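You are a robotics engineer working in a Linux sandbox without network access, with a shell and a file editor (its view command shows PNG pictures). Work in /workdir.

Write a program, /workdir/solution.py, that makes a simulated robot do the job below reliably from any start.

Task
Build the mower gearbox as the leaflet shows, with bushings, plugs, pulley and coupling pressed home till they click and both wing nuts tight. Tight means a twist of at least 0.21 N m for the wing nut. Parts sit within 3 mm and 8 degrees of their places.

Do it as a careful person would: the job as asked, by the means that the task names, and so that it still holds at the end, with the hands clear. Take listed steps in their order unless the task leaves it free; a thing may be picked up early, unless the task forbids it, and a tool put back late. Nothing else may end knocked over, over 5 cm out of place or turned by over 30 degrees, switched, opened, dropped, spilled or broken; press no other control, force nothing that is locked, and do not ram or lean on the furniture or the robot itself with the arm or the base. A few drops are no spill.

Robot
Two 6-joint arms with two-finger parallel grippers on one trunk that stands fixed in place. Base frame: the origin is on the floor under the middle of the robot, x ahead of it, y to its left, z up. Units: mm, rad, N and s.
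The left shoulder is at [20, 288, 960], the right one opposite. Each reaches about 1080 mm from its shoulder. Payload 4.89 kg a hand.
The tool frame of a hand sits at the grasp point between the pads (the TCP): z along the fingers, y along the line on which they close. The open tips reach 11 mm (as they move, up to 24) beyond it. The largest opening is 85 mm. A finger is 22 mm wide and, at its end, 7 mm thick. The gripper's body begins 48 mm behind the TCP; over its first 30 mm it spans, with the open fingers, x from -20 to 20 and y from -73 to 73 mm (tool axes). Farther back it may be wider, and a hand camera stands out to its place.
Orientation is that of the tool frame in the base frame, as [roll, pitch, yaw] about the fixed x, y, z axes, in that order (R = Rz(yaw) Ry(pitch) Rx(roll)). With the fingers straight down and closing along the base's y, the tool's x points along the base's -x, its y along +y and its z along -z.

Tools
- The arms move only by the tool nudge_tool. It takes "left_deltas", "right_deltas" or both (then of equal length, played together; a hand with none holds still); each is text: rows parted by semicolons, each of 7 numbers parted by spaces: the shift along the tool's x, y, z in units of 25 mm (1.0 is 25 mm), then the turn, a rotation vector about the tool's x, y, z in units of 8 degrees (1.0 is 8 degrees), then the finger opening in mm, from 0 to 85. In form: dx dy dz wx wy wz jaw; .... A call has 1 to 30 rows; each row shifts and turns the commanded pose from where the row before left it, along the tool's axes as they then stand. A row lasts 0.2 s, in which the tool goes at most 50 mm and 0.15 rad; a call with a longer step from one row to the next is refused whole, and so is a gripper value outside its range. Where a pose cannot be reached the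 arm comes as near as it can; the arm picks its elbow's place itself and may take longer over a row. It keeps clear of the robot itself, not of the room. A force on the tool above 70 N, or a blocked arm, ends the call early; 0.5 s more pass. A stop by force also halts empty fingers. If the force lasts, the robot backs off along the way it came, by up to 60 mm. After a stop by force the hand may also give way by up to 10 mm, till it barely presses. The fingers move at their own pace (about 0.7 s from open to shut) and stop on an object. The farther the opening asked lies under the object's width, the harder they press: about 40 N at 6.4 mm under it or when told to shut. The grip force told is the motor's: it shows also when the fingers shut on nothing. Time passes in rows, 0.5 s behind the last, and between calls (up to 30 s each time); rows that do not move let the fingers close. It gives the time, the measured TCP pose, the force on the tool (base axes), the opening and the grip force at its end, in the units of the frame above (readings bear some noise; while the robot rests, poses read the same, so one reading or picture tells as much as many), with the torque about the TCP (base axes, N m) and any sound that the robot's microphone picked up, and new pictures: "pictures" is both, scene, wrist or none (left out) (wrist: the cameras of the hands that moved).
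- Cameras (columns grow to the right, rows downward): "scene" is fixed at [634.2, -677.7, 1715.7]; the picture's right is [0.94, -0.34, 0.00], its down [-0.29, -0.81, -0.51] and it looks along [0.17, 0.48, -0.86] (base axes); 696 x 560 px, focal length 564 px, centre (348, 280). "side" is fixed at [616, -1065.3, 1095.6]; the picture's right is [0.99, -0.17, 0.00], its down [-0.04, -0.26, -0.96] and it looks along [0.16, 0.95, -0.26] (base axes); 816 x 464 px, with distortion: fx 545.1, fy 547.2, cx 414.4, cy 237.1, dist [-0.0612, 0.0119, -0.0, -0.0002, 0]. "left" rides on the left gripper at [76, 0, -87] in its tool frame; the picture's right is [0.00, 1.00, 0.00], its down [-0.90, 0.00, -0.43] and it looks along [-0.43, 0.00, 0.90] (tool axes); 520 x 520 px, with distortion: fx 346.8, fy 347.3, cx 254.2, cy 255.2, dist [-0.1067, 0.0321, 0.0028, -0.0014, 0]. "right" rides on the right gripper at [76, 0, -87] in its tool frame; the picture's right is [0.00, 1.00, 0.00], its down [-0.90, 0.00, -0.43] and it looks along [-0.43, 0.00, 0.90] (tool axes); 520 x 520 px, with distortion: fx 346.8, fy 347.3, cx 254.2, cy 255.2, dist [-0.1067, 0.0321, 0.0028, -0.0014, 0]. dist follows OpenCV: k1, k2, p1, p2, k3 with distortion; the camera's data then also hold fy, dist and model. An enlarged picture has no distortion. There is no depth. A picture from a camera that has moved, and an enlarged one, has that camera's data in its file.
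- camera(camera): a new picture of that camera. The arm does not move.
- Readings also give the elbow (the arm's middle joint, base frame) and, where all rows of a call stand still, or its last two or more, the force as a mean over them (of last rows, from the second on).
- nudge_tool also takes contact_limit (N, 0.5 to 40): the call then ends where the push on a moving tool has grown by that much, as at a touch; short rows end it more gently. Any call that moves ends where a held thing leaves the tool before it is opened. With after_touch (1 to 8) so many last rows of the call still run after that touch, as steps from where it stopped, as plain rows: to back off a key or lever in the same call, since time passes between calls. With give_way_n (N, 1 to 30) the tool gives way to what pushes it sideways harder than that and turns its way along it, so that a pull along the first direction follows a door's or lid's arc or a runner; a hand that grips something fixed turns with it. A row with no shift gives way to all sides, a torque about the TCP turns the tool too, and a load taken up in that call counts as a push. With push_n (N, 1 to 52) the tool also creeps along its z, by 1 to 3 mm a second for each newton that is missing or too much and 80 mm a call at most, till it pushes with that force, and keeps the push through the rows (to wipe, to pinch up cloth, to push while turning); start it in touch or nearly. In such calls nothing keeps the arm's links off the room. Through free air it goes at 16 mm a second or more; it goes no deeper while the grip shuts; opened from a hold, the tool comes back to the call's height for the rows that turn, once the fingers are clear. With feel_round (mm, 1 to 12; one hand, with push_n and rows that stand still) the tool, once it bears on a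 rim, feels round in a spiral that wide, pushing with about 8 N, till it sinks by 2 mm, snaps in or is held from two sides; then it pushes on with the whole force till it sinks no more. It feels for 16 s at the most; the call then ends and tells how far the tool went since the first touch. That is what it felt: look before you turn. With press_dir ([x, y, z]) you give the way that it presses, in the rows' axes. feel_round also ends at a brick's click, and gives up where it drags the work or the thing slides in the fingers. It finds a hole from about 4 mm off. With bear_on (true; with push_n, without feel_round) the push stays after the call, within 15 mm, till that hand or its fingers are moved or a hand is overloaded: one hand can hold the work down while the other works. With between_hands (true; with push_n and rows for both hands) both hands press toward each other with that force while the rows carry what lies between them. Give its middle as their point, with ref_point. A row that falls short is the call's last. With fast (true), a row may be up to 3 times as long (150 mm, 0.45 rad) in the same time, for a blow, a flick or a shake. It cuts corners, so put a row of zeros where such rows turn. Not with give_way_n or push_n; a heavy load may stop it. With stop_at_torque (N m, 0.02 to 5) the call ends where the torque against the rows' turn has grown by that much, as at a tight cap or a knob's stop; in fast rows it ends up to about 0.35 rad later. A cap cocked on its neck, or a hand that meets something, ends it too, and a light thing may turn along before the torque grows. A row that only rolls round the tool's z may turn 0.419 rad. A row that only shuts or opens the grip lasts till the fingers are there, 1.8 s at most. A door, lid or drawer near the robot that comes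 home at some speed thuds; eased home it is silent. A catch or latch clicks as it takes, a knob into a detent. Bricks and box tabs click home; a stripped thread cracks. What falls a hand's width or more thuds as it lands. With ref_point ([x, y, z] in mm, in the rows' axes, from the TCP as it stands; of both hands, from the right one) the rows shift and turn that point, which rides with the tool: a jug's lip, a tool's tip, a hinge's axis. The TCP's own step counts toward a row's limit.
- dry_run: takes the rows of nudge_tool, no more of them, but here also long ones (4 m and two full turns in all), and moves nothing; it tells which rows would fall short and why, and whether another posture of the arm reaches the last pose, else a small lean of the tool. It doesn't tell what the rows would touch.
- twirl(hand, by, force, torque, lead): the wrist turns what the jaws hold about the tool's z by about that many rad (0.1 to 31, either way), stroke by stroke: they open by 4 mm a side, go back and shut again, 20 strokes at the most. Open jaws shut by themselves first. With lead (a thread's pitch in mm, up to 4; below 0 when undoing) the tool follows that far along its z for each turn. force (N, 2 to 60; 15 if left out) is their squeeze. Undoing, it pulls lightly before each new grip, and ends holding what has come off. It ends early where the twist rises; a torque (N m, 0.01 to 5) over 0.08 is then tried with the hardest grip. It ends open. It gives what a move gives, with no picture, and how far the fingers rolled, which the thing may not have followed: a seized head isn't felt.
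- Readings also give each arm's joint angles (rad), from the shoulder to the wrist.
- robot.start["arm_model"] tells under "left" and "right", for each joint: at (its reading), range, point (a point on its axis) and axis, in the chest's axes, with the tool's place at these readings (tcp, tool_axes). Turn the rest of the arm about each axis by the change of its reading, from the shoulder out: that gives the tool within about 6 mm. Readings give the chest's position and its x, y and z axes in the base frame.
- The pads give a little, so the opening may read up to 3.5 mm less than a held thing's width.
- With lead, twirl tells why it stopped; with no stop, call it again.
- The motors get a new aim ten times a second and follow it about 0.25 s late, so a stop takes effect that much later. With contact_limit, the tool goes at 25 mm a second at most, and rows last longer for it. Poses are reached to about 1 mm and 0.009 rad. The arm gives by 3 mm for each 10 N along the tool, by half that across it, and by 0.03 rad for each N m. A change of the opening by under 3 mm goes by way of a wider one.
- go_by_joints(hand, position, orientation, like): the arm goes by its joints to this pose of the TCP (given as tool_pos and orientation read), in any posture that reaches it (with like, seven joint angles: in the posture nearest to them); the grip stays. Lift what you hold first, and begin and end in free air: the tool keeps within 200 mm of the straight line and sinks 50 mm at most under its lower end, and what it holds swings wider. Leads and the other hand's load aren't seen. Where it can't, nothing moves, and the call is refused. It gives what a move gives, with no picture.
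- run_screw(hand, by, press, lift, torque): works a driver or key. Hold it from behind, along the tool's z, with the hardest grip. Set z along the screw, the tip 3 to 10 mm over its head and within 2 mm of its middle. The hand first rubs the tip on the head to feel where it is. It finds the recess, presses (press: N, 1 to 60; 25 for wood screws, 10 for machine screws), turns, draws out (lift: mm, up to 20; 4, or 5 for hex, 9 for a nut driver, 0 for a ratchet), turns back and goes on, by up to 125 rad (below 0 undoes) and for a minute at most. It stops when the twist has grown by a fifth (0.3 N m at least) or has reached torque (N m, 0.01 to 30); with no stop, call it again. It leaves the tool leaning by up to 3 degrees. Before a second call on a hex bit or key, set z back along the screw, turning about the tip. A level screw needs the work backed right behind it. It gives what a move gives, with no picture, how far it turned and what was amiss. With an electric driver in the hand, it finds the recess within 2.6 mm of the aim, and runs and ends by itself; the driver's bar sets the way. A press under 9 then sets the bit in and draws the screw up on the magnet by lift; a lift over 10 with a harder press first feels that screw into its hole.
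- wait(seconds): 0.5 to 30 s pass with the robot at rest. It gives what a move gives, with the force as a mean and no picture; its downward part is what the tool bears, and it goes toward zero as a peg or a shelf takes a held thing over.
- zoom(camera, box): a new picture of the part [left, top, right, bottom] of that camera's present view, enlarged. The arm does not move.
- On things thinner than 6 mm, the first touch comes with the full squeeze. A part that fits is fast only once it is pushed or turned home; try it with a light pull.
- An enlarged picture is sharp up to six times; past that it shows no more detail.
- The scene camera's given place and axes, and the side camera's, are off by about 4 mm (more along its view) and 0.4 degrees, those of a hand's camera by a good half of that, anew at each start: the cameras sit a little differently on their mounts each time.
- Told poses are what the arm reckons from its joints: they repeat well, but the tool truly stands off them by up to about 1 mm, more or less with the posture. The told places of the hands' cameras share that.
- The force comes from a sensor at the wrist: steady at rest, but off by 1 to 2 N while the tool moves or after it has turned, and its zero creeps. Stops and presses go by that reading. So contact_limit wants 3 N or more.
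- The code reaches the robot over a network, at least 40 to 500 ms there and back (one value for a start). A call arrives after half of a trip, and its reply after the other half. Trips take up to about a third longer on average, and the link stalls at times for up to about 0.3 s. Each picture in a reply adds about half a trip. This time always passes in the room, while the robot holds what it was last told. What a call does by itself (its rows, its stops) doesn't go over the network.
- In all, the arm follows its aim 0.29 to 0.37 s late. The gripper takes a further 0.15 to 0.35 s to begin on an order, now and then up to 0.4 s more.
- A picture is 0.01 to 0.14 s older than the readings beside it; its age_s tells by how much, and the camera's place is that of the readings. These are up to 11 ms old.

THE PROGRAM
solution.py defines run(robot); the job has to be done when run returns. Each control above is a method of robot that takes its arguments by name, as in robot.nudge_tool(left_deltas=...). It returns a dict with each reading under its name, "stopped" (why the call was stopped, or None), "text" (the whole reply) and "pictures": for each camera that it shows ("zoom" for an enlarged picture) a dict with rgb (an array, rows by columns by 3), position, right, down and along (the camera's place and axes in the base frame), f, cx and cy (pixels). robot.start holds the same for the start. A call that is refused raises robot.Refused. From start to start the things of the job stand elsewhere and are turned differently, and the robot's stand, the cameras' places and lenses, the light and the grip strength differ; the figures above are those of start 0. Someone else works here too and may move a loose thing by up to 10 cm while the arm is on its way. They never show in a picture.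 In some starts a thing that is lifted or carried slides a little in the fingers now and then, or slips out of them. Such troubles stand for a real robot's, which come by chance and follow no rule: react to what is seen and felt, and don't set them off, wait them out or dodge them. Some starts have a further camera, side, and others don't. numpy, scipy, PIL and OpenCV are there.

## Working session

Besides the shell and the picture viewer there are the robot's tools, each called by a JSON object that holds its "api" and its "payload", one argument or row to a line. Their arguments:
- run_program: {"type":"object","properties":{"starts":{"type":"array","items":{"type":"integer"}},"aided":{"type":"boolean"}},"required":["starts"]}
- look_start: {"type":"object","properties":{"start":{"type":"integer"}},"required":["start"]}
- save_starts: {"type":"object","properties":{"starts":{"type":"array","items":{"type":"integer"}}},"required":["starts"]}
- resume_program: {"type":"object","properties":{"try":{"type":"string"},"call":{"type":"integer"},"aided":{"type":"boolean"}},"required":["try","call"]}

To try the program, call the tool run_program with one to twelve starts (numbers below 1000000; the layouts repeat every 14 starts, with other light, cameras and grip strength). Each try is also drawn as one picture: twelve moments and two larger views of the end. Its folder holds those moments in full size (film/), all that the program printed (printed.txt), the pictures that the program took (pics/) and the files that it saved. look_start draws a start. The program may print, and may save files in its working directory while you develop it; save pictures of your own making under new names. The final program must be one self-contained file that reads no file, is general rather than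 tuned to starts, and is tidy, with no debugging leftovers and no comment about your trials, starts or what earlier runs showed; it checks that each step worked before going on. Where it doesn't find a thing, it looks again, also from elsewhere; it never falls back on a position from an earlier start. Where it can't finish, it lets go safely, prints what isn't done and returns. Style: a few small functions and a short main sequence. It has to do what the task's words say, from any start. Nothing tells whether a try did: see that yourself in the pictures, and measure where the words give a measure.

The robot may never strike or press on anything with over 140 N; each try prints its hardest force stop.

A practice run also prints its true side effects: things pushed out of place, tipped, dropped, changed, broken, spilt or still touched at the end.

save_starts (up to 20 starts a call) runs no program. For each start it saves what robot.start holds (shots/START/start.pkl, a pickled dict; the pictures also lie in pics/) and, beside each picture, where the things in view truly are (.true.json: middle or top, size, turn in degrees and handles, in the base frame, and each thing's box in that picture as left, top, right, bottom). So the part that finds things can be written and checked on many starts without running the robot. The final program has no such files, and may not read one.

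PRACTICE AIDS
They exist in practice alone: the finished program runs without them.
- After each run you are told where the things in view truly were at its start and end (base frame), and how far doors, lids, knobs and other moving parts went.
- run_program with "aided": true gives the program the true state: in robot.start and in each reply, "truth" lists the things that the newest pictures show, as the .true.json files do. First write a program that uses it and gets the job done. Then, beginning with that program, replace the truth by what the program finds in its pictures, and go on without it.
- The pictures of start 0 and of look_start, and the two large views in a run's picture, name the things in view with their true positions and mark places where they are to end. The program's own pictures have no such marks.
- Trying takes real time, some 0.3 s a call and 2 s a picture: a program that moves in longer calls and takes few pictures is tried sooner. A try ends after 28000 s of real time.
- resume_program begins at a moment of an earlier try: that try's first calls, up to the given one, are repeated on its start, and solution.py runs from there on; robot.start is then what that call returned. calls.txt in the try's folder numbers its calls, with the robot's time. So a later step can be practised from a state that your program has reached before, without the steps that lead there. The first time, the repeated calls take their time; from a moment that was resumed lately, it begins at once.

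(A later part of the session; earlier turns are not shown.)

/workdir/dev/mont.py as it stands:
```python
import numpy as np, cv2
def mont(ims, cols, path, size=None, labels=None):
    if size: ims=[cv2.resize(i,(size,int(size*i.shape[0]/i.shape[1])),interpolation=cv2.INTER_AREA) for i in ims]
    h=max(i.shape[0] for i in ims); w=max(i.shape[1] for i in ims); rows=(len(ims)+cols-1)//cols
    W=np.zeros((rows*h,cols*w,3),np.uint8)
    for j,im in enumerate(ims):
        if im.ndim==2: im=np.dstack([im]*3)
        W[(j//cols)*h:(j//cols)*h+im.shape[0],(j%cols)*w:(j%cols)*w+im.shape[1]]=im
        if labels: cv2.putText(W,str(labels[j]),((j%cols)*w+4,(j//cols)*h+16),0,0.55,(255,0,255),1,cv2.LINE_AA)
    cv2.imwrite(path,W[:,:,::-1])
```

{"api": "run_program", "payload": {
  "starts": [101,102,103,104,105,106,107,108,109,110,111,112],
  "aided": true
}}

```text
start 101: the program crashed; ended at 5 s after 3 calls; force stops 0; side effects: none; picture: runs/028_start101/film.png
truly, at the start (base frame, mm): pinion shaft middle [673.0, -89.0, 782.0], turned 33.0 degrees; output gear shaft middle [826.0, -335.0, 782.0], turned -7.0 degrees; axle pin middle [913.0, -422.0, 779.0], turned -99.0 degrees; double gear middle [780.0, -255.0, 750.0], turned -119.0 degrees; spacer ring middle [652.0, -420.0, 745.0], turned 34.0 degrees; axle pin middle [906.0, -465.0, 779.0], turned -99.0 degrees; double gear middle [680.0, -318.0, 750.0], turned -111.0 degrees; spacer ring middle [985.0, -71.0, 745.0], turned -53.0 degrees; fiber gasket middle [913.0, 225.0, 755.0], turned -84.0 degrees; gearbox cover middle [763.0, 275.0, 764.0], turned 75.0 degrees; flanged bushing middle [699.0, -3.0, 750.0], turned -16.0 degrees; flanged bushing middle [944.0, 63.0, 750.0],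 turned -117.0 degrees; flanged bushing middle [707.0, 89.0, 750.0], turned 50.0 degrees; flanged bushing middle [702.0, -200.0, 750.0], turned 18.0 degrees; wing nut middle [940.0, -215.0, 749.0], turned 127.0 degrees; grease plug middle [979.0, -6.0, 747.0], turned -23.0 degrees
truly, at the end (base frame, mm): pinion shaft middle [673.0, -89.0, 782.0], turned 33.0 degrees; output gear shaft middle [826.0, -335.0, 782.0], turned -7.0 degrees; axle pin middle [913.0, -422.0, 779.0], turned -99.0 degrees; double gear middle [780.0, -255.0, 750.0], turned -119.0 degrees; spacer ring middle [652.0, -420.0, 745.0], turned 34.0 degrees; axle pin middle [906.0, -465.0, 779.0], turned -99.0 degrees; double gear middle [680.0, -318.0, 750.0], turned -111.0 degrees; spacer ring middle [985.0, -71.0, 745.0], turned -53.0 degrees; fiber gasket middle [913.0, 225.0, 755.0], turned -84.0 degrees; gearbox cover middle [763.0, 275.0, 764.0], turned 75.0 degrees; flanged bushing middle [699.0, -3.0, 750.0], turned -16.0 degrees; flanged bushing middle [944.0, 63.0, 750.0], turned -117.0 degrees; flanged bushing middle [707.0, 89.0, 750.0], turned 50.0 degrees; flanged bushing middle [702.0, -200.0, 750.0], turned 18.0 degrees; wing nut middle [940.0, -215.0, 749.0], turned 127.0 degrees; grease plug middle [979.0, -6.0, 747.0], turned -23.0 degrees
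Traceback (most recent call last):
  File "solution.py", line 126, in run
    aim(r,(880,-270,740),580,0,8); shot(r,[40,0,480,440],'wide')
                                   ~~~~^^^^^^^^^^^^^^^^^^^^^^^^^
  File "solution.py", line 117, in shot
    rep=robot.zoom(camera=a.side,box=box); a.take(rep); P=rep['pictures']['zoom']
                                           ~~~~~~^^^^^
  File "solution.py", line 16, in take
    s.p = np.array(rep[s.side+'_tool_pos'], float)
                   ~~~^^^^^^^^^^^^^^^^^^^^
KeyError: 'right_tool_pos'

start 102: the program crashed; ended at 6 s after 3 calls; force stops 0; side effects: none; picture: runs/028_start102/film.png
truly, at the start (base frame, mm): pinion shaft middle [822.0, -186.0, 782.0], turned 59.0 degrees; output gear shaft middle [905.0, -520.0, 782.0], turned -116.0 degrees; axle pin middle [939.0, -356.0, 779.0], turned -79.0 degrees; double gear middle [684.0, -19.0, 750.0], turned -174.0 degrees; spacer ring middle [691.0, -354.0, 745.0], turned -87.0 degrees; axle pin middle [947.0, -399.0, 779.0], turned -79.0 degrees; double gear middle [955.0, -118.0, 750.0], turned 175.0 degrees; spacer ring middle [737.0, -429.0, 745.0], turned -55.0 degrees; fiber gasket middle [1006.0, 225.0, 755.0], turned -83.0 degrees; gearbox cover middle [724.0, 291.0, 764.0], turned 150.0 degrees; flanged bushing middle [958.0, -11.0, 750.0], turned -31.0 degrees; flanged bushing middle [638.0, -107.0, 750.0], turned 115.0 degrees; flanged bushing middle [880.0, 145.0, 750.0], turned -169.0 degrees; flanged bushing middle [792.0, 119.0, 750.0], turned 127.0 degrees; wing nut middle [704.0, -101.0, 749.0], turned -5.0 degrees; grease plug middle [955.0, 61.0, 747.0], turned 107.0 degrees
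truly, at the end (base frame, mm): pinion shaft middle [822.0, -186.0, 782.0], turned 59.0 degrees; output gear shaft middle [905.0, -520.0, 782.0], turned -116.0 degrees; axle pin middle [939.0, -356.0, 779.0], turned -79.0 degrees; double gear middle [684.0, -19.0, 750.0], turned -174.0 degrees; spacer ring middle [691.0, -354.0, 745.0], turned -87.0 degrees; axle pin middle [947.0, -399.0, 779.0], turned -79.0 degrees; double gear middle [955.0, -118.0, 750.0], turned 175.0 degrees; spacer ring middle [737.0, -429.0, 745.0], turned -55.0 degrees; fiber gasket middle [1006.0, 225.0, 755.0], turned -83.0 degrees; gearbox cover middle [724.0, 291.0, 764.0], turned 150.0 degrees; flanged bushing middle [958.0, -11.0, 750.0], turned -31.0 degrees; flanged bushing middle [638.0, -107.0, 750.0], turned 115.0 degrees; flanged bushing middle [880.0, 145.0, 750.0], turned -169.0 degrees; flanged bushing middle [792.0, 119.0, 750.0], turned 127.0 degrees; wing nut middle [704.0, -101.0, 749.0], turned -5.0 degrees; grease plug middle [955.0, 61.0, 747.0], turned 107.0 degrees
Traceback (most recent call last):
  File "solution.py", line 126, in run
    aim(r,(880,-270,740),580,0,8); shot(r,[40,0,480,440],'wide')
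                                   ~~~~^^^^^^^^^^^^^^^^^^^^^^^^^
  File "solution.py", line 117, in shot
    rep=robot.zoom(camera=a.side,box=box); a.take(rep); P=rep['pictures']['zoom']
                                           ~~~~~~^^^^^
  File "solution.py", line 16, in take
    s.p = np.array(rep[s.side+'_tool_pos'], float)
                   ~~~^^^^^^^^^^^^^^^^^^^^
KeyError: 'right_tool_pos'

start 103: the program crashed; ended at 5 s after 3 calls; force stops 0; side effects: none; picture: runs/028_start103/film.png
truly, at the start (base frame, mm): pinion shaft middle [835.0, -225.0, 782.0], turned -46.0 degrees; output gear shaft middle [899.0, -530.0, 782.0], turned 29.0 degrees; axle pin middle [926.0, -364.0, 779.0], turned -88.0 degrees; double gear middle [710.0, -143.0, 750.0], turned 164.0 degrees; spacer ring middle [645.0, 5.0, 745.0], turned -75.0 degrees; axle pin middle [927.0, -408.0, 779.0], turned -88.0 degrees; double gear middle [703.0, -472.0, 750.0], turned 123.0 degrees; spacer ring middle [636.0, -290.0, 745.0], turned 78.0 degrees; fiber gasket middle [905.0, 220.0, 755.0], turned -84.0 degrees; gearbox cover middle [716.0, 294.0, 764.0], turned 56.0 degrees; flanged bushing middle [769.0, -206.0, 750.0], turned 168.0 degrees; flanged bushing middle [962.0, 33.0, 750.0], turned 3.0 degrees; flanged bushing middle [644.0, -62.0, 750.0], turned 41.0 degrees; flanged bushing middle [925.0, -83.0, 750.0], turned -159.0 degrees; wing nut middle [659.0, -223.0, 749.0], turned -111.0 degrees; grease plug middle [700.0, -34.0, 747.0], turned -16.0 degrees
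truly, at the end (base frame, mm): pinion shaft middle [835.0, -225.0, 782.0], turned -46.0 degrees; output gear shaft middle [899.0, -530.0, 782.0], turned 29.0 degrees; axle pin middle [926.0, -364.0, 779.0], turned -88.0 degrees; double gear middle [710.0, -143.0, 750.0], turned 164.0 degrees; spacer ring middle [645.0, 5.0, 745.0], turned -75.0 degrees; axle pin middle [927.0, -408.0, 779.0], turned -88.0 degrees; double gear middle [703.0, -472.0, 750.0], turned 123.0 degrees; spacer ring middle [636.0, -290.0, 745.0], turned 78.0 degrees; fiber gasket middle [905.0, 220.0, 755.0], turned -84.0 degrees; gearbox cover middle [716.0, 294.0, 764.0], turned 56.0 degrees; flanged bushing middle [769.0, -206.0, 750.0], turned 168.0 degrees; flanged bushing middle [962.0, 33.0, 750.0], turned 3.0 degrees; flanged bushing middle [644.0, -62.0, 750.0], turned 41.0 degrees; flanged bushing middle [925.0, -83.0, 750.0], turned -159.0 degrees; wing nut middle [659.0, -223.0, 749.0], turned -111.0 degrees; grease plug middle [700.0, -34.0, 747.0], turned -16.0 degrees
Traceback (most recent call last):
  File "solution.py", line 126, in run
    aim(r,(880,-270,740),580,0,8); shot(r,[40,0,480,440],'wide')
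                                   ~~~~^^^^^^^^^^^^^^^^^^^^^^^^^
  File "solution.py", line 117, in shot
    rep=robot.zoom(camera=a.side,box=box); a.take(rep); P=rep['pictures']['zoom']
                                           ~~~~~~^^^^^
  File "solution.py", line 16, in take
    s.p = np.array(rep[s.side+'_tool_pos'], float)
                   ~~~^^^^^^^^^^^^^^^^^^^^
KeyError: 'right_tool_pos'

start 104: the program crashed; ended at 4 s after 3 calls; force stops 0; side effects: none; picture: runs/028_start104/film.png
truly, at the start (base frame, mm): pinion shaft middle [704.0, -305.0, 782.0], turned -179.0 degrees; output gear shaft middle [933.0, -241.0, 782.0], turned 161.0 degrees; axle pin middle [951.0, -406.0, 779.0], turned -85.0 degrees; double gear middle [680.0, 10.0, 750.0], turned -7.0 degrees; spacer ring middle [821.0, -194.0, 745.0], turned 166.0 degrees; axle pin middle [955.0, -450.0, 779.0], turned -85.0 degrees; double gear middle [811.0, -253.0, 750.0], turned -85.0 degrees; spacer ring middle [731.0, -233.0, 745.0], turned -69.0 degrees; fiber gasket middle [914.0, 240.0, 755.0], turned -91.0 degrees; gearbox cover middle [771.0, 240.0, 764.0], turned -87.0 degrees; flanged bushing middle [679.0, -171.0, 750.0], turned -60.0 degrees; flanged bushing middle [936.0, 95.0, 750.0], turned -117.0 degrees; flanged bushing middle [938.0, 46.0, 750.0], turned 138.0 degrees; flanged bushing middle [948.0, -57.0, 750.0], turned -116.0 degrees; wing nut middle [645.0, -229.0, 749.0], turned -85.0 degrees; grease plug middle [635.0, -53.0, 747.0], turned 149.0 degrees
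truly, at the end (base frame, mm): pinion shaft middle [704.0, -305.0, 782.0], turned -179.0 degrees; output gear shaft middle [933.0, -241.0, 782.0], turned 161.0 degrees; axle pin middle [951.0, -406.0, 779.0], turned -85.0 degrees; double gear middle [680.0, 10.0, 750.0], turned -7.0 degrees; spacer ring middle [821.0, -194.0, 745.0], turned 166.0 degrees; axle pin middle [955.0, -450.0, 779.0], turned -85.0 degrees; double gear middle [811.0, -253.0, 750.0], turned -85.0 degrees; spacer ring middle [731.0, -233.0, 745.0], turned -69.0 degrees; fiber gasket middle [914.0, 240.0, 755.0], turned -91.0 degrees; gearbox cover middle [771.0, 240.0, 764.0], turned -87.0 degrees; flanged bushing middle [679.0, -171.0, 750.0], turned -60.0 degrees; flanged bushing middle [936.0, 95.0, 750.0], turned -117.0 degrees; flanged bushing middle [938.0, 46.0, 750.0], turned 138.0 degrees; flanged bushing middle [948.0, -57.0, 750.0], turned -116.0 degrees; wing nut middle [645.0, -229.0, 749.0], turned -85.0 degrees; grease plug middle [635.0, -53.0, 747.0], turned 149.0 degrees
Traceback (most recent call last):
  File "solution.py", line 126, in run
    aim(r,(880,-270,740),580,0,8); shot(r,[40,0,480,440],'wide')
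                                   ~~~~^^^^^^^^^^^^^^^^^^^^^^^^^
  File "solution.py", line 117, in shot
    rep=robot.zoom(camera=a.side,box=box); a.take(rep); P=rep['pictures']['zoom']
                                           ~~~~~~^^^^^
  File "solution.py", line 16, in take
    s.p = np.array(rep[s.side+'_tool_pos'], float)
                   ~~~^^^^^^^^^^^^^^^^^^^^
KeyError: 'right_tool_pos'

start 105: the program crashed; ended at 4 s after 3 calls; force stops 0; side effects: none; picture: runs/028_start105/film.png
truly, at the start (base frame, mm): pinion shaft middle [667.0, -229.0, 782.0], turned -143.0 degrees; output gear shaft middle [955.0, -531.0, 782.0], turned -16.0 degrees; axle pin middle [982.0, -376.0, 779.0], turned -109.0 degrees; double gear middle [938.0, -55.0, 750.0], turned 106.0 degrees; spacer ring middle [944.0, 93.0, 745.0], turned -35.0 degrees; axle pin middle [968.0, -417.0, 779.0], turned -109.0 degrees; double gear middle [848.0, -508.0, 750.0], turned 32.0 degrees; spacer ring middle [945.0, -132.0, 745.0], turned -71.0 degrees; fiber gasket middle [925.0, 237.0, 755.0], turned -97.0 degrees; gearbox cover middle [771.0, 272.0, 764.0], turned -84.0 degrees; flanged bushing middle [662.0, 197.0, 750.0], turned 7.0 degrees; flanged bushing middle [679.0, -89.0, 750.0], turned 84.0 degrees; flanged bushing middle [665.0, 91.0, 750.0], turned 134.0 degrees; flanged bushing middle [930.0, -175.0, 750.0], turned 58.0 degrees; wing nut middle [724.0, -318.0, 749.0], turned 6.0 degrees; grease plug middle [684.0, -6.0, 747.0], turned 45.0 degrees
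truly, at the end (base frame, mm): pinion shaft middle [667.0, -229.0, 782.0], turned -143.0 degrees; output gear shaft middle [955.0, -531.0, 782.0], turned -16.0 degrees; axle pin middle [982.0, -376.0, 779.0], turned -109.0 degrees; double gear middle [938.0, -55.0, 750.0], turned 106.0 degrees; spacer ring middle [944.0, 93.0, 745.0], turned -35.0 degrees; axle pin middle [968.0, -417.0, 779.0], turned -109.0 degrees; double gear middle [848.0, -508.0, 750.0], turned 32.0 degrees; spacer ring middle [945.0, -132.0, 745.0], turned -71.0 degrees; fiber gasket middle [925.0, 237.0, 755.0], turned -97.0 degrees; gearbox cover middle [771.0, 272.0, 764.0], turned -84.0 degrees; flanged bushing middle [662.0, 197.0, 750.0], turned 7.0 degrees; flanged bushing middle [679.0, -89.0, 750.0], turned 84.0 degrees; flanged bushing middle [665.0, 91.0, 750.0], turned 134.0 degrees; flanged bushing middle [930.0, -175.0, 750.0], turned 58.0 degrees; wing nut middle [724.0, -318.0, 749.0], turned 6.0 degrees; grease plug middle [684.0, -6.0, 747.0], turned 45.0 degrees
Traceback (most recent call last):
  File "solution.py", line 126, in run
    aim(r,(880,-270,740),580,0,8); shot(r,[40,0,480,440],'wide')
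                                   ~~~~^^^^^^^^^^^^^^^^^^^^^^^^^
  File "solution.py", line 117, in shot
    rep=robot.zoom(camera=a.side,box=box); a.take(rep); P=rep['pictures']['zoom']
                                           ~~~~~~^^^^^
  File "solution.py", line 16, in take
    s.p = np.array(rep[s.side+'_tool_pos'], float)
                   ~~~^^^^^^^^^^^^^^^^^^^^
KeyError: 'right_tool_pos'

start 106: the program crashed; ended at 5 s after 3 calls; force stops 0; side effects: none; picture: runs/028_start106/film.png
truly, at the start (base frame, mm): pinion shaft middle [740.0, -461.0, 782.0], turned 93.0 degrees; output gear shaft middle [915.0, -151.0, 782.0], turned 162.0 degrees; axle pin middle [861.0, -401.0, 779.0], turned -88.0 degrees; double gear middle [663.0, -79.0, 750.0], turned -92.0 degrees; spacer ring middle [972.0, -73.0, 745.0], turned -2.0 degrees; axle pin middle [862.0, -445.0, 779.0], turned -88.0 degrees; double gear middle [1097.0, -341.0, 750.0], turned -27.0 degrees; spacer ring middle [677.0, -250.0, 745.0], turned -80.0 degrees; fiber gasket middle [933.0, 247.0, 755.0], turned -85.0 degrees; gearbox cover middle [777.0, 274.0, 764.0], turned -93.0 degrees; flanged bushing middle [663.0, 278.0, 750.0], turned -89.0 degrees; flanged bushing middle [960.0, 50.0, 750.0], turned -177.0 degrees; flanged bushing middle [728.0, -68.0, 750.0], turned -56.0 degrees; flanged bushing middle [755.0, -229.0, 750.0], turned 173.0 degrees; wing nut middle [751.0, -316.0, 749.0], turned -88.0 degrees; grease plug middle [652.0, 104.0, 747.0], turned -32.0 degrees
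truly, at the end (base frame, mm): pinion shaft middle [740.0, -461.0, 782.0], turned 93.0 degrees; output gear shaft middle [915.0, -151.0, 782.0], turned 162.0 degrees; axle pin middle [861.0, -401.0, 779.0], turned -88.0 degrees; double gear middle [663.0, -79.0, 750.0], turned -92.0 degrees; spacer ring middle [972.0, -73.0, 745.0], turned -2.0 degrees; axle pin middle [862.0, -445.0, 779.0], turned -88.0 degrees; double gear middle [1097.0, -341.0, 750.0], turned -27.0 degrees; spacer ring middle [677.0, -250.0, 745.0], turned -80.0 degrees; fiber gasket middle [933.0, 247.0, 755.0], turned -85.0 degrees; gearbox cover middle [777.0, 274.0, 764.0], turned -93.0 degrees; flanged bushing middle [663.0, 278.0, 750.0], turned -89.0 degrees; flanged bushing middle [960.0, 50.0, 750.0], turned -177.0 degrees; flanged bushing middle [728.0, -68.0, 750.0], turned -56.0 degrees; flanged bushing middle [755.0, -229.0, 750.0], turned 173.0 degrees; wing nut middle [751.0, -316.0, 749.0], turned -88.0 degrees; grease plug middle [652.0, 104.0, 747.0], turned -32.0 degrees
Traceback (most recent call last):
  File "solution.py", line 126, in run
    aim(r,(880,-270,740),580,0,8); shot(r,[40,0,480,440],'wide')
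                                   ~~~~^^^^^^^^^^^^^^^^^^^^^^^^^
  File "solution.py", line 117, in shot
    rep=robot.zoom(camera=a.side,box=box); a.take(rep); P=rep['pictures']['zoom']
                                           ~~~~~~^^^^^
  File "solution.py", line 16, in take
    s.p = np.array(rep[s.side+'_tool_pos'], float)
                   ~~~^^^^^^^^^^^^^^^^^^^^
KeyError: 'right_tool_pos'

start 107: the program crashed; ended at 5 s after 3 calls; force stops 0; side effects: none; picture: runs/028_start107/film.png
truly, at the start (base frame, mm): pinion shaft middle [864.0, -225.0, 782.0], turned -132.0 degrees; output gear shaft middle [764.0, -377.0, 782.0], turned 142.0 degrees; axle pin middle [996.0, -351.0, 779.0], turned -112.0 degrees; double gear middle [715.0, -532.0, 750.0], turned -118.0 degrees; spacer ring middle [757.0, -190.0, 745.0], turned -86.0 degrees; axle pin middle [979.0, -391.0, 779.0], turned -112.0 degrees; double gear middle [676.0, -222.0, 750.0], turned 159.0 degrees; spacer ring middle [646.0, 23.0, 745.0], turned -160.0 degrees; fiber gasket middle [932.0, 253.0, 755.0], turned -90.0 degrees; gearbox cover middle [728.0, 234.0, 764.0], turned 52.0 degrees; flanged bushing middle [978.0, 105.0, 750.0], turned 167.0 degrees; flanged bushing middle [947.0, -135.0, 750.0], turned 70.0 degrees; flanged bushing middle [735.0, -303.0, 750.0], turned -125.0 degrees; flanged bushing middle [954.0, -51.0, 750.0], turned -161.0 degrees; wing nut middle [684.0, -34.0, 749.0], turned -56.0 degrees; grease plug middle [639.0, -15.0, 747.0], turned 120.0 degrees
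truly, at the end (base frame, mm): pinion shaft middle [864.0, -225.0, 782.0], turned -132.0 degrees; output gear shaft middle [764.0, -377.0, 782.0], turned 142.0 degrees; axle pin middle [996.0, -351.0, 779.0], turned -112.0 degrees; double gear middle [715.0, -532.0, 750.0], turned -118.0 degrees; spacer ring middle [757.0, -190.0, 745.0], turned -86.0 degrees; axle pin middle [979.0, -391.0, 779.0], turned -112.0 degrees; double gear middle [676.0, -222.0, 750.0], turned 159.0 degrees; spacer ring middle [646.0, 23.0, 745.0], turned -160.0 degrees; fiber gasket middle [932.0, 253.0, 755.0], turned -90.0 degrees; gearbox cover middle [728.0, 234.0, 764.0], turned 52.0 degrees; flanged bushing middle [978.0, 105.0, 750.0], turned 167.0 degrees; flanged bushing middle [947.0, -135.0, 750.0], turned 70.0 degrees; flanged bushing middle [735.0, -303.0, 750.0], turned -125.0 degrees; flanged bushing middle [954.0, -51.0, 750.0], turned -161.0 degrees; wing nut middle [684.0, -34.0, 749.0], turned -56.0 degrees; grease plug middle [639.0, -15.0, 747.0], turned 120.0 degrees
Traceback (most recent call last):
  File "solution.py", line 126, in run
    aim(r,(880,-270,740),580,0,8); shot(r,[40,0,480,440],'wide')
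                                   ~~~~^^^^^^^^^^^^^^^^^^^^^^^^^
  File "solution.py", line 117, in shot
    rep=robot.zoom(camera=a.side,box=box); a.take(rep); P=rep['pictures']['zoom']
                                           ~~~~~~^^^^^
  File "solution.py", line 16, in take
    s.p = np.array(rep[s.side+'_tool_pos'], float)
                   ~~~^^^^^^^^^^^^^^^^^^^^
KeyError: 'right_tool_pos'

start 108: the program crashed; ended at 5 s after 3 calls; force stops 0; side effects: none; picture: runs/028_start108/film.png
truly, at the start (base frame, mm): pinion shaft middle [1087.0, -414.0, 782.0], turned 2.0 degrees; output gear shaft middle [831.0, -372.0, 782.0], turned -20.0 degrees; axle pin middle [969.0, -277.0, 779.0], turned -83.0 degrees; double gear middle [725.0, -160.0, 750.0], turned 142.0 degrees; spacer ring middle [961.0, -38.0, 745.0], turned -37.0 degrees; axle pin middle [974.0, -320.0, 779.0], turned -83.0 degrees; double gear middle [960.0, -422.0, 750.0], turned 158.0 degrees; spacer ring middle [629.0, -35.0, 745.0], turned 125.0 degrees; fiber gasket middle [932.0, 213.0, 755.0], turned -83.0 degrees; gearbox cover middle [756.0, 284.0, 764.0], turned 76.0 degrees; flanged bushing middle [828.0, -289.0, 750.0], turned 91.0 degrees; flanged bushing middle [870.0, -217.0, 750.0], turned -140.0 degrees; flanged bushing middle [717.0, 105.0, 750.0], turned 99.0 degrees; flanged bushing middle [665.0, -272.0, 750.0], turned 77.0 degrees; wing nut middle [678.0, -58.0, 749.0], turned 178.0 degrees; grease plug middle [765.0, 121.0, 747.0], turned 132.0 degrees
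truly, at the end (base frame, mm): pinion shaft middle [1087.0, -414.0, 782.0], turned 2.0 degrees; output gear shaft middle [831.0, -372.0, 782.0], turned -20.0 degrees; axle pin middle [969.0, -277.0, 779.0], turned -83.0 degrees; double gear middle [725.0, -160.0, 750.0], turned 142.0 degrees; spacer ring middle [961.0, -38.0, 745.0], turned -37.0 degrees; axle pin middle [974.0, -320.0, 779.0], turned -83.0 degrees; double gear middle [960.0, -422.0, 750.0], turned 158.0 degrees; spacer ring middle [629.0, -35.0, 745.0], turned 125.0 degrees; fiber gasket middle [932.0, 213.0, 755.0], turned -83.0 degrees; gearbox cover middle [756.0, 284.0, 764.0], turned 76.0 degrees; flanged bushing middle [828.0, -289.0, 750.0], turned 91.0 degrees; flanged bushing middle [870.0, -217.0, 750.0], turned -140.0 degrees; flanged bushing middle [717.0, 105.0, 750.0], turned 99.0 degrees; flanged bushing middle [665.0, -272.0, 750.0], turned 77.0 degrees; wing nut middle [678.0, -58.0, 749.0], turned 178.0 degrees; grease plug middle [765.0, 121.0, 747.0], turned 132.0 degrees
Traceback (most recent call last):
  File "solution.py", line 126, in run
    aim(r,(880,-270,740),580,0,8); shot(r,[40,0,480,440],'wide')
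                                   ~~~~^^^^^^^^^^^^^^^^^^^^^^^^^
  File "solution.py", line 117, in shot
    rep=robot.zoom(camera=a.side,box=box); a.take(rep); P=rep['pictures']['zoom']
                                           ~~~~~~^^^^^
  File "solution.py", line 16, in take
    s.p = np.array(rep[s.side+'_tool_pos'], float)
                   ~~~^^^^^^^^^^^^^^^^^^^^
KeyError: 'right_tool_pos'

start 109: the program crashed; ended at 6 s after 3 calls; force stops 0; side effects: none; picture: runs/028_start109/film.png
truly, at the start (base frame, mm): pinion shaft middle [716.0, -386.0, 782.0], turned -101.0 degrees; output gear shaft middle [970.0, -283.0, 782.0], turned -86.0 degrees; axle pin middle [926.0, -428.0, 779.0], turned -89.0 degrees; double gear middle [949.0, -71.0, 750.0], turned 135.0 degrees; spacer ring middle [634.0, -403.0, 745.0], turned -41.0 degrees; axle pin middle [927.0, -472.0, 779.0], turned -89.0 degrees; double gear middle [804.0, -468.0, 750.0], turned 180.0 degrees; spacer ring middle [667.0, -535.0, 745.0], turned -161.0 degrees; fiber gasket middle [937.0, 207.0, 755.0], turned -98.0 degrees; gearbox cover middle [759.0, 255.0, 764.0], turned -88.0 degrees; flanged bushing middle [687.0, 0.0, 750.0], turned 169.0 degrees; flanged bushing middle [748.0, -252.0, 750.0], turned 57.0 degrees; flanged bushing middle [946.0, 17.0, 750.0], turned -66.0 degrees; flanged bushing middle [954.0, -157.0, 750.0], turned 172.0 degrees; wing nut middle [719.0, -308.0, 749.0], turned -157.0 degrees; grease plug middle [657.0, 155.0, 747.0], turned -105.0 degrees
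truly, at the end (base frame, mm): pinion shaft middle [716.0, -386.0, 782.0], turned -101.0 degrees; output gear shaft middle [970.0, -283.0, 782.0], turned -86.0 degrees; axle pin middle [926.0, -428.0, 779.0], turned -89.0 degrees; double gear middle [949.0, -71.0, 750.0], turned 135.0 degrees; spacer ring middle [634.0, -403.0, 745.0], turned -41.0 degrees; axle pin middle [927.0, -472.0, 779.0], turned -89.0 degrees; double gear middle [804.0, -468.0, 750.0], turned 180.0 degrees; spacer ring middle [667.0, -535.0, 745.0], turned -161.0 degrees; fiber gasket middle [937.0, 207.0, 755.0], turned -98.0 degrees; gearbox cover middle [759.0, 255.0, 764.0], turned -88.0 degrees; flanged bushing middle [687.0, 0.0, 750.0], turned 169.0 degrees; flanged bushing middle [748.0, -252.0, 750.0], turned 57.0 degrees; flanged bushing middle [946.0, 17.0, 750.0], turned -66.0 degrees; flanged bushing middle [954.0, -157.0, 750.0], turned 172.0 degrees; wing nut middle [719.0, -308.0, 749.0], turned -157.0 degrees; grease plug middle [657.0, 155.0, 747.0], turned -105.0 degrees
Traceback (most recent call last):
  File "solution.py", line 126, in run
    aim(r,(880,-270,740),580,0,8); shot(r,[40,0,480,440],'wide')
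                                   ~~~~^^^^^^^^^^^^^^^^^^^^^^^^^
  File "solution.py", line 117, in shot
    rep=robot.zoom(camera=a.side,box=box); a.take(rep); P=rep['pictures']['zoom']
                                           ~~~~~~^^^^^
  File "solution.py", line 16, in take
    s.p = np.array(rep[s.side+'_tool_pos'], float)
                   ~~~^^^^^^^^^^^^^^^^^^^^
KeyError: 'right_tool_pos'

start 110: the program crashed; ended at 5 s after 3 calls; force stops 0; side effects: none; picture: runs/028_start110/film.png
truly, at the start (base frame, mm): pinion shaft middle [657.0, -15.0, 782.0], turned -54.0 degrees; output gear shaft middle [692.0, -218.0, 782.0], turned 65.0 degrees; axle pin middle [944.0, -351.0, 779.0], turned -89.0 degrees; double gear middle [820.0, -220.0, 750.0], turned -89.0 degrees; spacer ring middle [723.0, -404.0, 745.0], turned 133.0 degrees; axle pin middle [945.0, -395.0, 779.0], turned -89.0 degrees; double gear middle [754.0, -572.0, 750.0], turned -140.0 degrees; spacer ring middle [849.0, -276.0, 745.0], turned -48.0 degrees; fiber gasket middle [924.0, 232.0, 755.0], turned -93.0 degrees; gearbox cover middle [745.0, 191.0, 764.0], turned -85.0 degrees; flanged bushing middle [640.0, 130.0, 750.0], turned 42.0 degrees; flanged bushing middle [647.0, 201.0, 750.0], turned 73.0 degrees; flanged bushing middle [940.0, 6.0, 750.0], turned 11.0 degrees; flanged bushing middle [833.0, -446.0, 750.0], turned 160.0 degrees; wing nut middle [748.0, -119.0, 749.0], turned 94.0 degrees; grease plug middle [942.0, 85.0, 747.0], turned -112.0 degrees
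truly, at the end (base frame, mm): pinion shaft middle [657.0, -15.0, 782.0], turned -54.0 degrees; output gear shaft middle [692.0, -218.0, 782.0], turned 65.0 degrees; axle pin middle [944.0, -351.0, 779.0], turned -89.0 degrees; double gear middle [820.0, -220.0, 750.0], turned -89.0 degrees; spacer ring middle [723.0, -404.0, 745.0], turned 133.0 degrees; axle pin middle [945.0, -395.0, 779.0], turned -89.0 degrees; double gear middle [754.0, -572.0, 750.0], turned -140.0 degrees; spacer ring middle [849.0, -276.0, 745.0], turned -48.0 degrees; fiber gasket middle [924.0, 232.0, 755.0], turned -93.0 degrees; gearbox cover middle [745.0, 191.0, 764.0], turned -85.0 degrees; flanged bushing middle [640.0, 130.0, 750.0], turned 42.0 degrees; flanged bushing middle [647.0, 201.0, 750.0], turned 73.0 degrees; flanged bushing middle [940.0, 6.0, 750.0], turned 11.0 degrees; flanged bushing middle [833.0, -446.0, 750.0], turned 160.0 degrees; wing nut middle [748.0, -119.0, 749.0], turned 94.0 degrees; grease plug middle [942.0, 85.0, 747.0], turned -112.0 degrees
Traceback (most recent call last):
  File "solution.py", line 126, in run
    aim(r,(880,-270,740),580,0,8); shot(r,[40,0,480,440],'wide')
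                                   ~~~~^^^^^^^^^^^^^^^^^^^^^^^^^
  File "solution.py", line 117, in shot
    rep=robot.zoom(camera=a.side,box=box); a.take(rep); P=rep['pictures']['zoom']
                                           ~~~~~~^^^^^
  File "solution.py", line 16, in take
    s.p = np.array(rep[s.side+'_tool_pos'], float)
                   ~~~^^^^^^^^^^^^^^^^^^^^
KeyError: 'right_tool_pos'

start 111: the program crashed; ended at 5 s after 3 calls; force stops 0; side effects: none; picture: runs/028_start111/film.png
truly, at the start (base frame, mm): pinion shaft middle [907.0, -562.0, 782.0], turned 70.0 degrees; output gear shaft middle [963.0, -59.0, 782.0], turned -91.0 degrees; axle pin middle [910.0, -424.0, 779.0], turned -87.0 degrees; double gear middle [780.0, -332.0, 750.0], turned -135.0 degrees; spacer ring middle [763.0, -421.0, 745.0], turned 22.0 degrees; axle pin middle [912.0, -468.0, 779.0], turned -87.0 degrees; double gear middle [816.0, -483.0, 750.0], turned 82.0 degrees; spacer ring middle [964.0, -236.0, 745.0], turned 140.0 degrees; fiber gasket middle [948.0, 203.0, 755.0], turned -65.0 degrees; gearbox cover middle [725.0, 231.0, 764.0], turned 1.0 degrees; flanged bushing middle [713.0, -233.0, 750.0], turned -37.0 degrees; flanged bushing middle [712.0, -33.0, 750.0], turned 146.0 degrees; flanged bushing middle [714.0, -173.0, 750.0], turned -179.0 degrees; flanged bushing middle [746.0, 112.0, 750.0], turned -77.0 degrees; wing nut middle [633.0, -207.0, 749.0], turned 81.0 degrees; grease plug middle [804.0, 83.0, 747.0], turned 155.0 degrees
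truly, at the end (base frame, mm): pinion shaft middle [907.0, -562.0, 782.0], turned 70.0 degrees; output gear shaft middle [963.0, -59.0, 782.0], turned -91.0 degrees; axle pin middle [910.0, -424.0, 779.0], turned -87.0 degrees; double gear middle [780.0, -332.0, 750.0], turned -135.0 degrees; spacer ring middle [763.0, -421.0, 745.0], turned 22.0 degrees; axle pin middle [912.0, -468.0, 779.0], turned -87.0 degrees; double gear middle [816.0, -483.0, 750.0], turned 82.0 degrees; spacer ring middle [964.0, -236.0, 745.0], turned 140.0 degrees; fiber gasket middle [948.0, 203.0, 755.0], turned -65.0 degrees; gearbox cover middle [725.0, 231.0, 764.0], turned 1.0 degrees; flanged bushing middle [713.0, -233.0, 750.0], turned -37.0 degrees; flanged bushing middle [712.0, -33.0, 750.0], turned 146.0 degrees; flanged bushing middle [714.0, -173.0, 750.0], turned -179.0 degrees; flanged bushing middle [746.0, 112.0, 750.0], turned -77.0 degrees; wing nut middle [633.0, -207.0, 749.0], turned 81.0 degrees; grease plug middle [804.0, 83.0, 747.0], turned 155.0 degrees
Traceback (most recent call last):
  File "solution.py", line 126, in run
    aim(r,(880,-270,740),580,0,8); shot(r,[40,0,480,440],'wide')
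                                   ~~~~^^^^^^^^^^^^^^^^^^^^^^^^^
  File "solution.py", line 117, in shot
    rep=robot.zoom(camera=a.side,box=box); a.take(rep); P=rep['pictures']['zoom']
                                           ~~~~~~^^^^^
  File "solution.py", line 16, in take
    s.p = np.array(rep[s.side+'_tool_pos'], float)
                   ~~~^^^^^^^^^^^^^^^^^^^^
KeyError: 'right_tool_pos'

start 112: the program crashed; ended at 6 s after 3 calls; force stops 0; side effects: none; picture: runs/028_start112/film.png
truly, at the start (base frame, mm): pinion shaft middle [965.0, -25.0, 782.0], turned -145.0 degrees; output gear shaft middle [958.0, -370.0, 782.0], turned 139.0 degrees; axle pin middle [915.0, -431.0, 779.0], turned -90.0 degrees; double gear middle [779.0, -401.0, 750.0], turned 22.0 degrees; spacer ring middle [639.0, -19.0, 745.0], turned -112.0 degrees; axle pin middle [915.0, -475.0, 779.0], turned -90.0 degrees; double gear middle [800.0, -530.0, 750.0], turned 114.0 degrees; spacer ring middle [736.0, -462.0, 745.0], turned -97.0 degrees; fiber gasket middle [918.0, 145.0, 755.0], turned -100.0 degrees; gearbox cover middle [715.0, 213.0, 764.0], turned -154.0 degrees; flanged bushing middle [716.0, -61.0, 750.0], turned 95.0 degrees; flanged bushing middle [683.0, -218.0, 750.0], turned -75.0 degrees; flanged bushing middle [804.0, -283.0, 750.0], turned -81.0 degrees; flanged bushing middle [720.0, 7.0, 750.0], turned 40.0 degrees; wing nut middle [1021.0, -456.0, 749.0], turned 49.0 degrees; grease plug middle [656.0, -66.0, 747.0], turned -103.0 degrees
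truly, at the end (base frame, mm): pinion shaft middle [965.0, -25.0, 782.0], turned -145.0 degrees; output gear shaft middle [958.0, -370.0, 782.0], turned 139.0 degrees; axle pin middle [915.0, -431.0, 779.0], turned -90.0 degrees; double gear middle [779.0, -401.0, 750.0], turned 22.0 degrees; spacer ring middle [639.0, -19.0, 745.0], turned -112.0 degrees; axle pin middle [915.0, -475.0, 779.0], turned -90.0 degrees; double gear middle [800.0, -530.0, 750.0], turned 114.0 degrees; spacer ring middle [736.0, -462.0, 745.0], turned -97.0 degrees; fiber gasket middle [918.0, 145.0, 755.0], turned -100.0 degrees; gearbox cover middle [715.0, 213.0, 764.0], turned -154.0 degrees; flanged bushing middle [716.0, -61.0, 750.0], turned 95.0 degrees; flanged bushing middle [683.0, -218.0, 750.0], turned -75.0 degrees; flanged bushing middle [804.0, -283.0, 750.0], turned -81.0 degrees; flanged bushing middle [720.0, 7.0, 750.0], turned 40.0 degrees; wing nut middle [1021.0, -456.0, 749.0], turned 49.0 degrees; grease plug middle [656.0, -66.0, 747.0], turned -103.0 degrees
Traceback (most recent call last):
  File "solution.py", line 126, in run
    aim(r,(880,-270,740),580,0,8); shot(r,[40,0,480,440],'wide')
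                                   ~~~~^^^^^^^^^^^^^^^^^^^^^^^^^
  File "solution.py", line 117, in shot
    rep=robot.zoom(camera=a.side,box=box); a.take(rep); P=rep['pictures']['zoom']
                                           ~~~~~~^^^^^
  File "solution.py", line 16, in take
    s.p = np.array(rep[s.side+'_tool_pos'], float)
                   ~~~^^^^^^^^^^^^^^^^^^^^
KeyError: 'right_tool_pos'
```

{"api": "run_program", "payload": {
  "starts": [99],
  "aided": true
}}

```text
start 99: the program ran to its end; ended at 43 s after 36 calls; force stops 0; side effects: none; picture: runs/029_start99/film.png
truly, at the start (base frame, mm): pinion shaft middle [994.0, -160.0, 782.0], turned -55.0 degrees; output gear shaft middle [834.0, -430.0, 782.0], turned 11.0 degrees; axle pin middle [966.0, -374.0, 779.0], turned -93.0 degrees; double gear middle [941.0, 46.0, 750.0], turned 153.0 degrees; spacer ring middle [803.0, -323.0, 745.0], turned -144.0 degrees; axle pin middle [964.0, -418.0, 779.0], turned -93.0 degrees; double gear middle [727.0, -437.0, 750.0], turned -38.0 degrees; spacer ring middle [989.0, -103.0, 745.0], turned 171.0 degrees; fiber gasket middle [930.0, 205.0, 755.0], turned -88.0 degrees; gearbox cover middle [774.0, 359.0, 764.0], turned -92.0 degrees; flanged bushing middle [832.0, 128.0, 750.0], turned -101.0 degrees; flanged bushing middle [728.0, -86.0, 750.0], turned -10.0 degrees; flanged bushing middle [639.0, -241.0, 750.0], turned -58.0 degrees; flanged bushing middle [750.0, -213.0, 750.0], turned -159.0 degrees; wing nut middle [649.0, -52.0, 749.0], turned 114.0 degrees; grease plug middle [725.0, 68.0, 747.0], turned -71.0 degrees
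truly, at the end (base frame, mm): pinion shaft middle [994.0, -160.0, 782.0], turned -55.0 degrees; output gear shaft middle [834.0, -430.0, 782.0], turned 11.0 degrees; axle pin middle [966.0, -374.0, 779.0], turned -93.0 degrees; double gear middle [941.0, 46.0, 750.0], turned 153.0 degrees; spacer ring middle [803.0, -323.0, 745.0], turned -144.0 degrees; axle pin middle [964.0, -418.0, 779.0], turned -93.0 degrees; double gear middle [727.0, -437.0, 750.0], turned -38.0 degrees; spacer ring middle [989.0, -103.0, 745.0], turned 171.0 degrees; fiber gasket middle [930.0, 205.0, 755.0], turned -88.0 degrees; gearbox cover middle [774.0, 359.0, 764.0], turned -92.0 degrees; flanged bushing middle [832.0, 128.0, 750.0], turned -101.0 degrees; flanged bushing middle [728.0, -86.0, 750.0], turned -10.0 degrees; flanged bushing middle [639.0, -241.0, 750.0], turned -58.0 degrees; flanged bushing middle [750.0, -213.0, 750.0], turned -159.0 degrees; wing nut middle [649.0, -52.0, 749.0], turned 114.0 degrees; grease plug middle [725.0, 68.0, 747.0], turned -71.0 degrees
2 /workdir/runs/029_start99 vm MemTotal:        4080424 kB
```

```bash
cd /workdir/dev; python3 - <<'E'
import pickle,numpy as np,cv2
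from mont import mont
np.set_printoptions(precision=2,suppress=True)
D=pickle.load(open('../runs/029_start99/data.pkl','rb'))
for l in D['log']: print(*l)
ims=[cv2.imdecode(v['P']['rgb'],1)[::-1,::-1].copy() for v in D['views']]
mont(ims,6,'../pics/m.png',300)
print({t['name'] for v in D['views'] for t in v['truth']})
for v in D['views']:
    for t in v['truth']:
        if 'leaf' in t['name'] or 'base' in t['name'] or 'rack' in t['name'] or 'stand' in t['name']: print(t)
E
```

```text
right [-0.41  0.4   0.04] [-0.58  3.63 -1.67]
right [ 1.2  -1.   -0.16] [ 0.41 -2.    5.59]
right [0.3  0.7  0.14] [-1.6 -4.  -1.6]
right [-0.84 -0.7  -0.76] [ 1.58  6.53 -3.32]
right [-0.34  0.3  -0.06] [-3.54 -0.46 -2.22]
right [ 0.3  -1.4   0.04] [ 3.6  -4.99  3.6 ]
right [-0.1   0.1   0.54] [-1.59 -0.    3.59]
right [-0.1   0.5  -0.16] [ 3.6   3.99 -4.6 ]
right [ 0.6  -0.1  -0.06] [-3.59 -0.01  3.59]
right [-0.14 -0.2   0.94] [ 1.57 -0.47  1.87]
left [ 1.19 -0.5  -2.16] [1.58 5.63 0.81]
left [-0.3   0.4  -0.06] [ 0.59 -2.    1.59]
left [0.   0.5  0.44] [ 0.59 -2.    1.59]
left [ 0.26 -0.9  -0.56] [ 1.57  1.53 -5.32]
left [-0.84  0.1   0.34] [ 0.4  -0.47  3.66]
left [ 0.1  -0.2  -0.16] [-1.59 -0.    0.41]
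left [ 0.2   0.9  -0.66] [-1.59 -0.    0.41]
{'output gear shaft', 'gearbox cover', 'spacer ring', 'grease plug', 'pinion shaft', 'wing nut', 'double gear', 'axle pin', 'flanged bushing', 'fiber gasket'}
```

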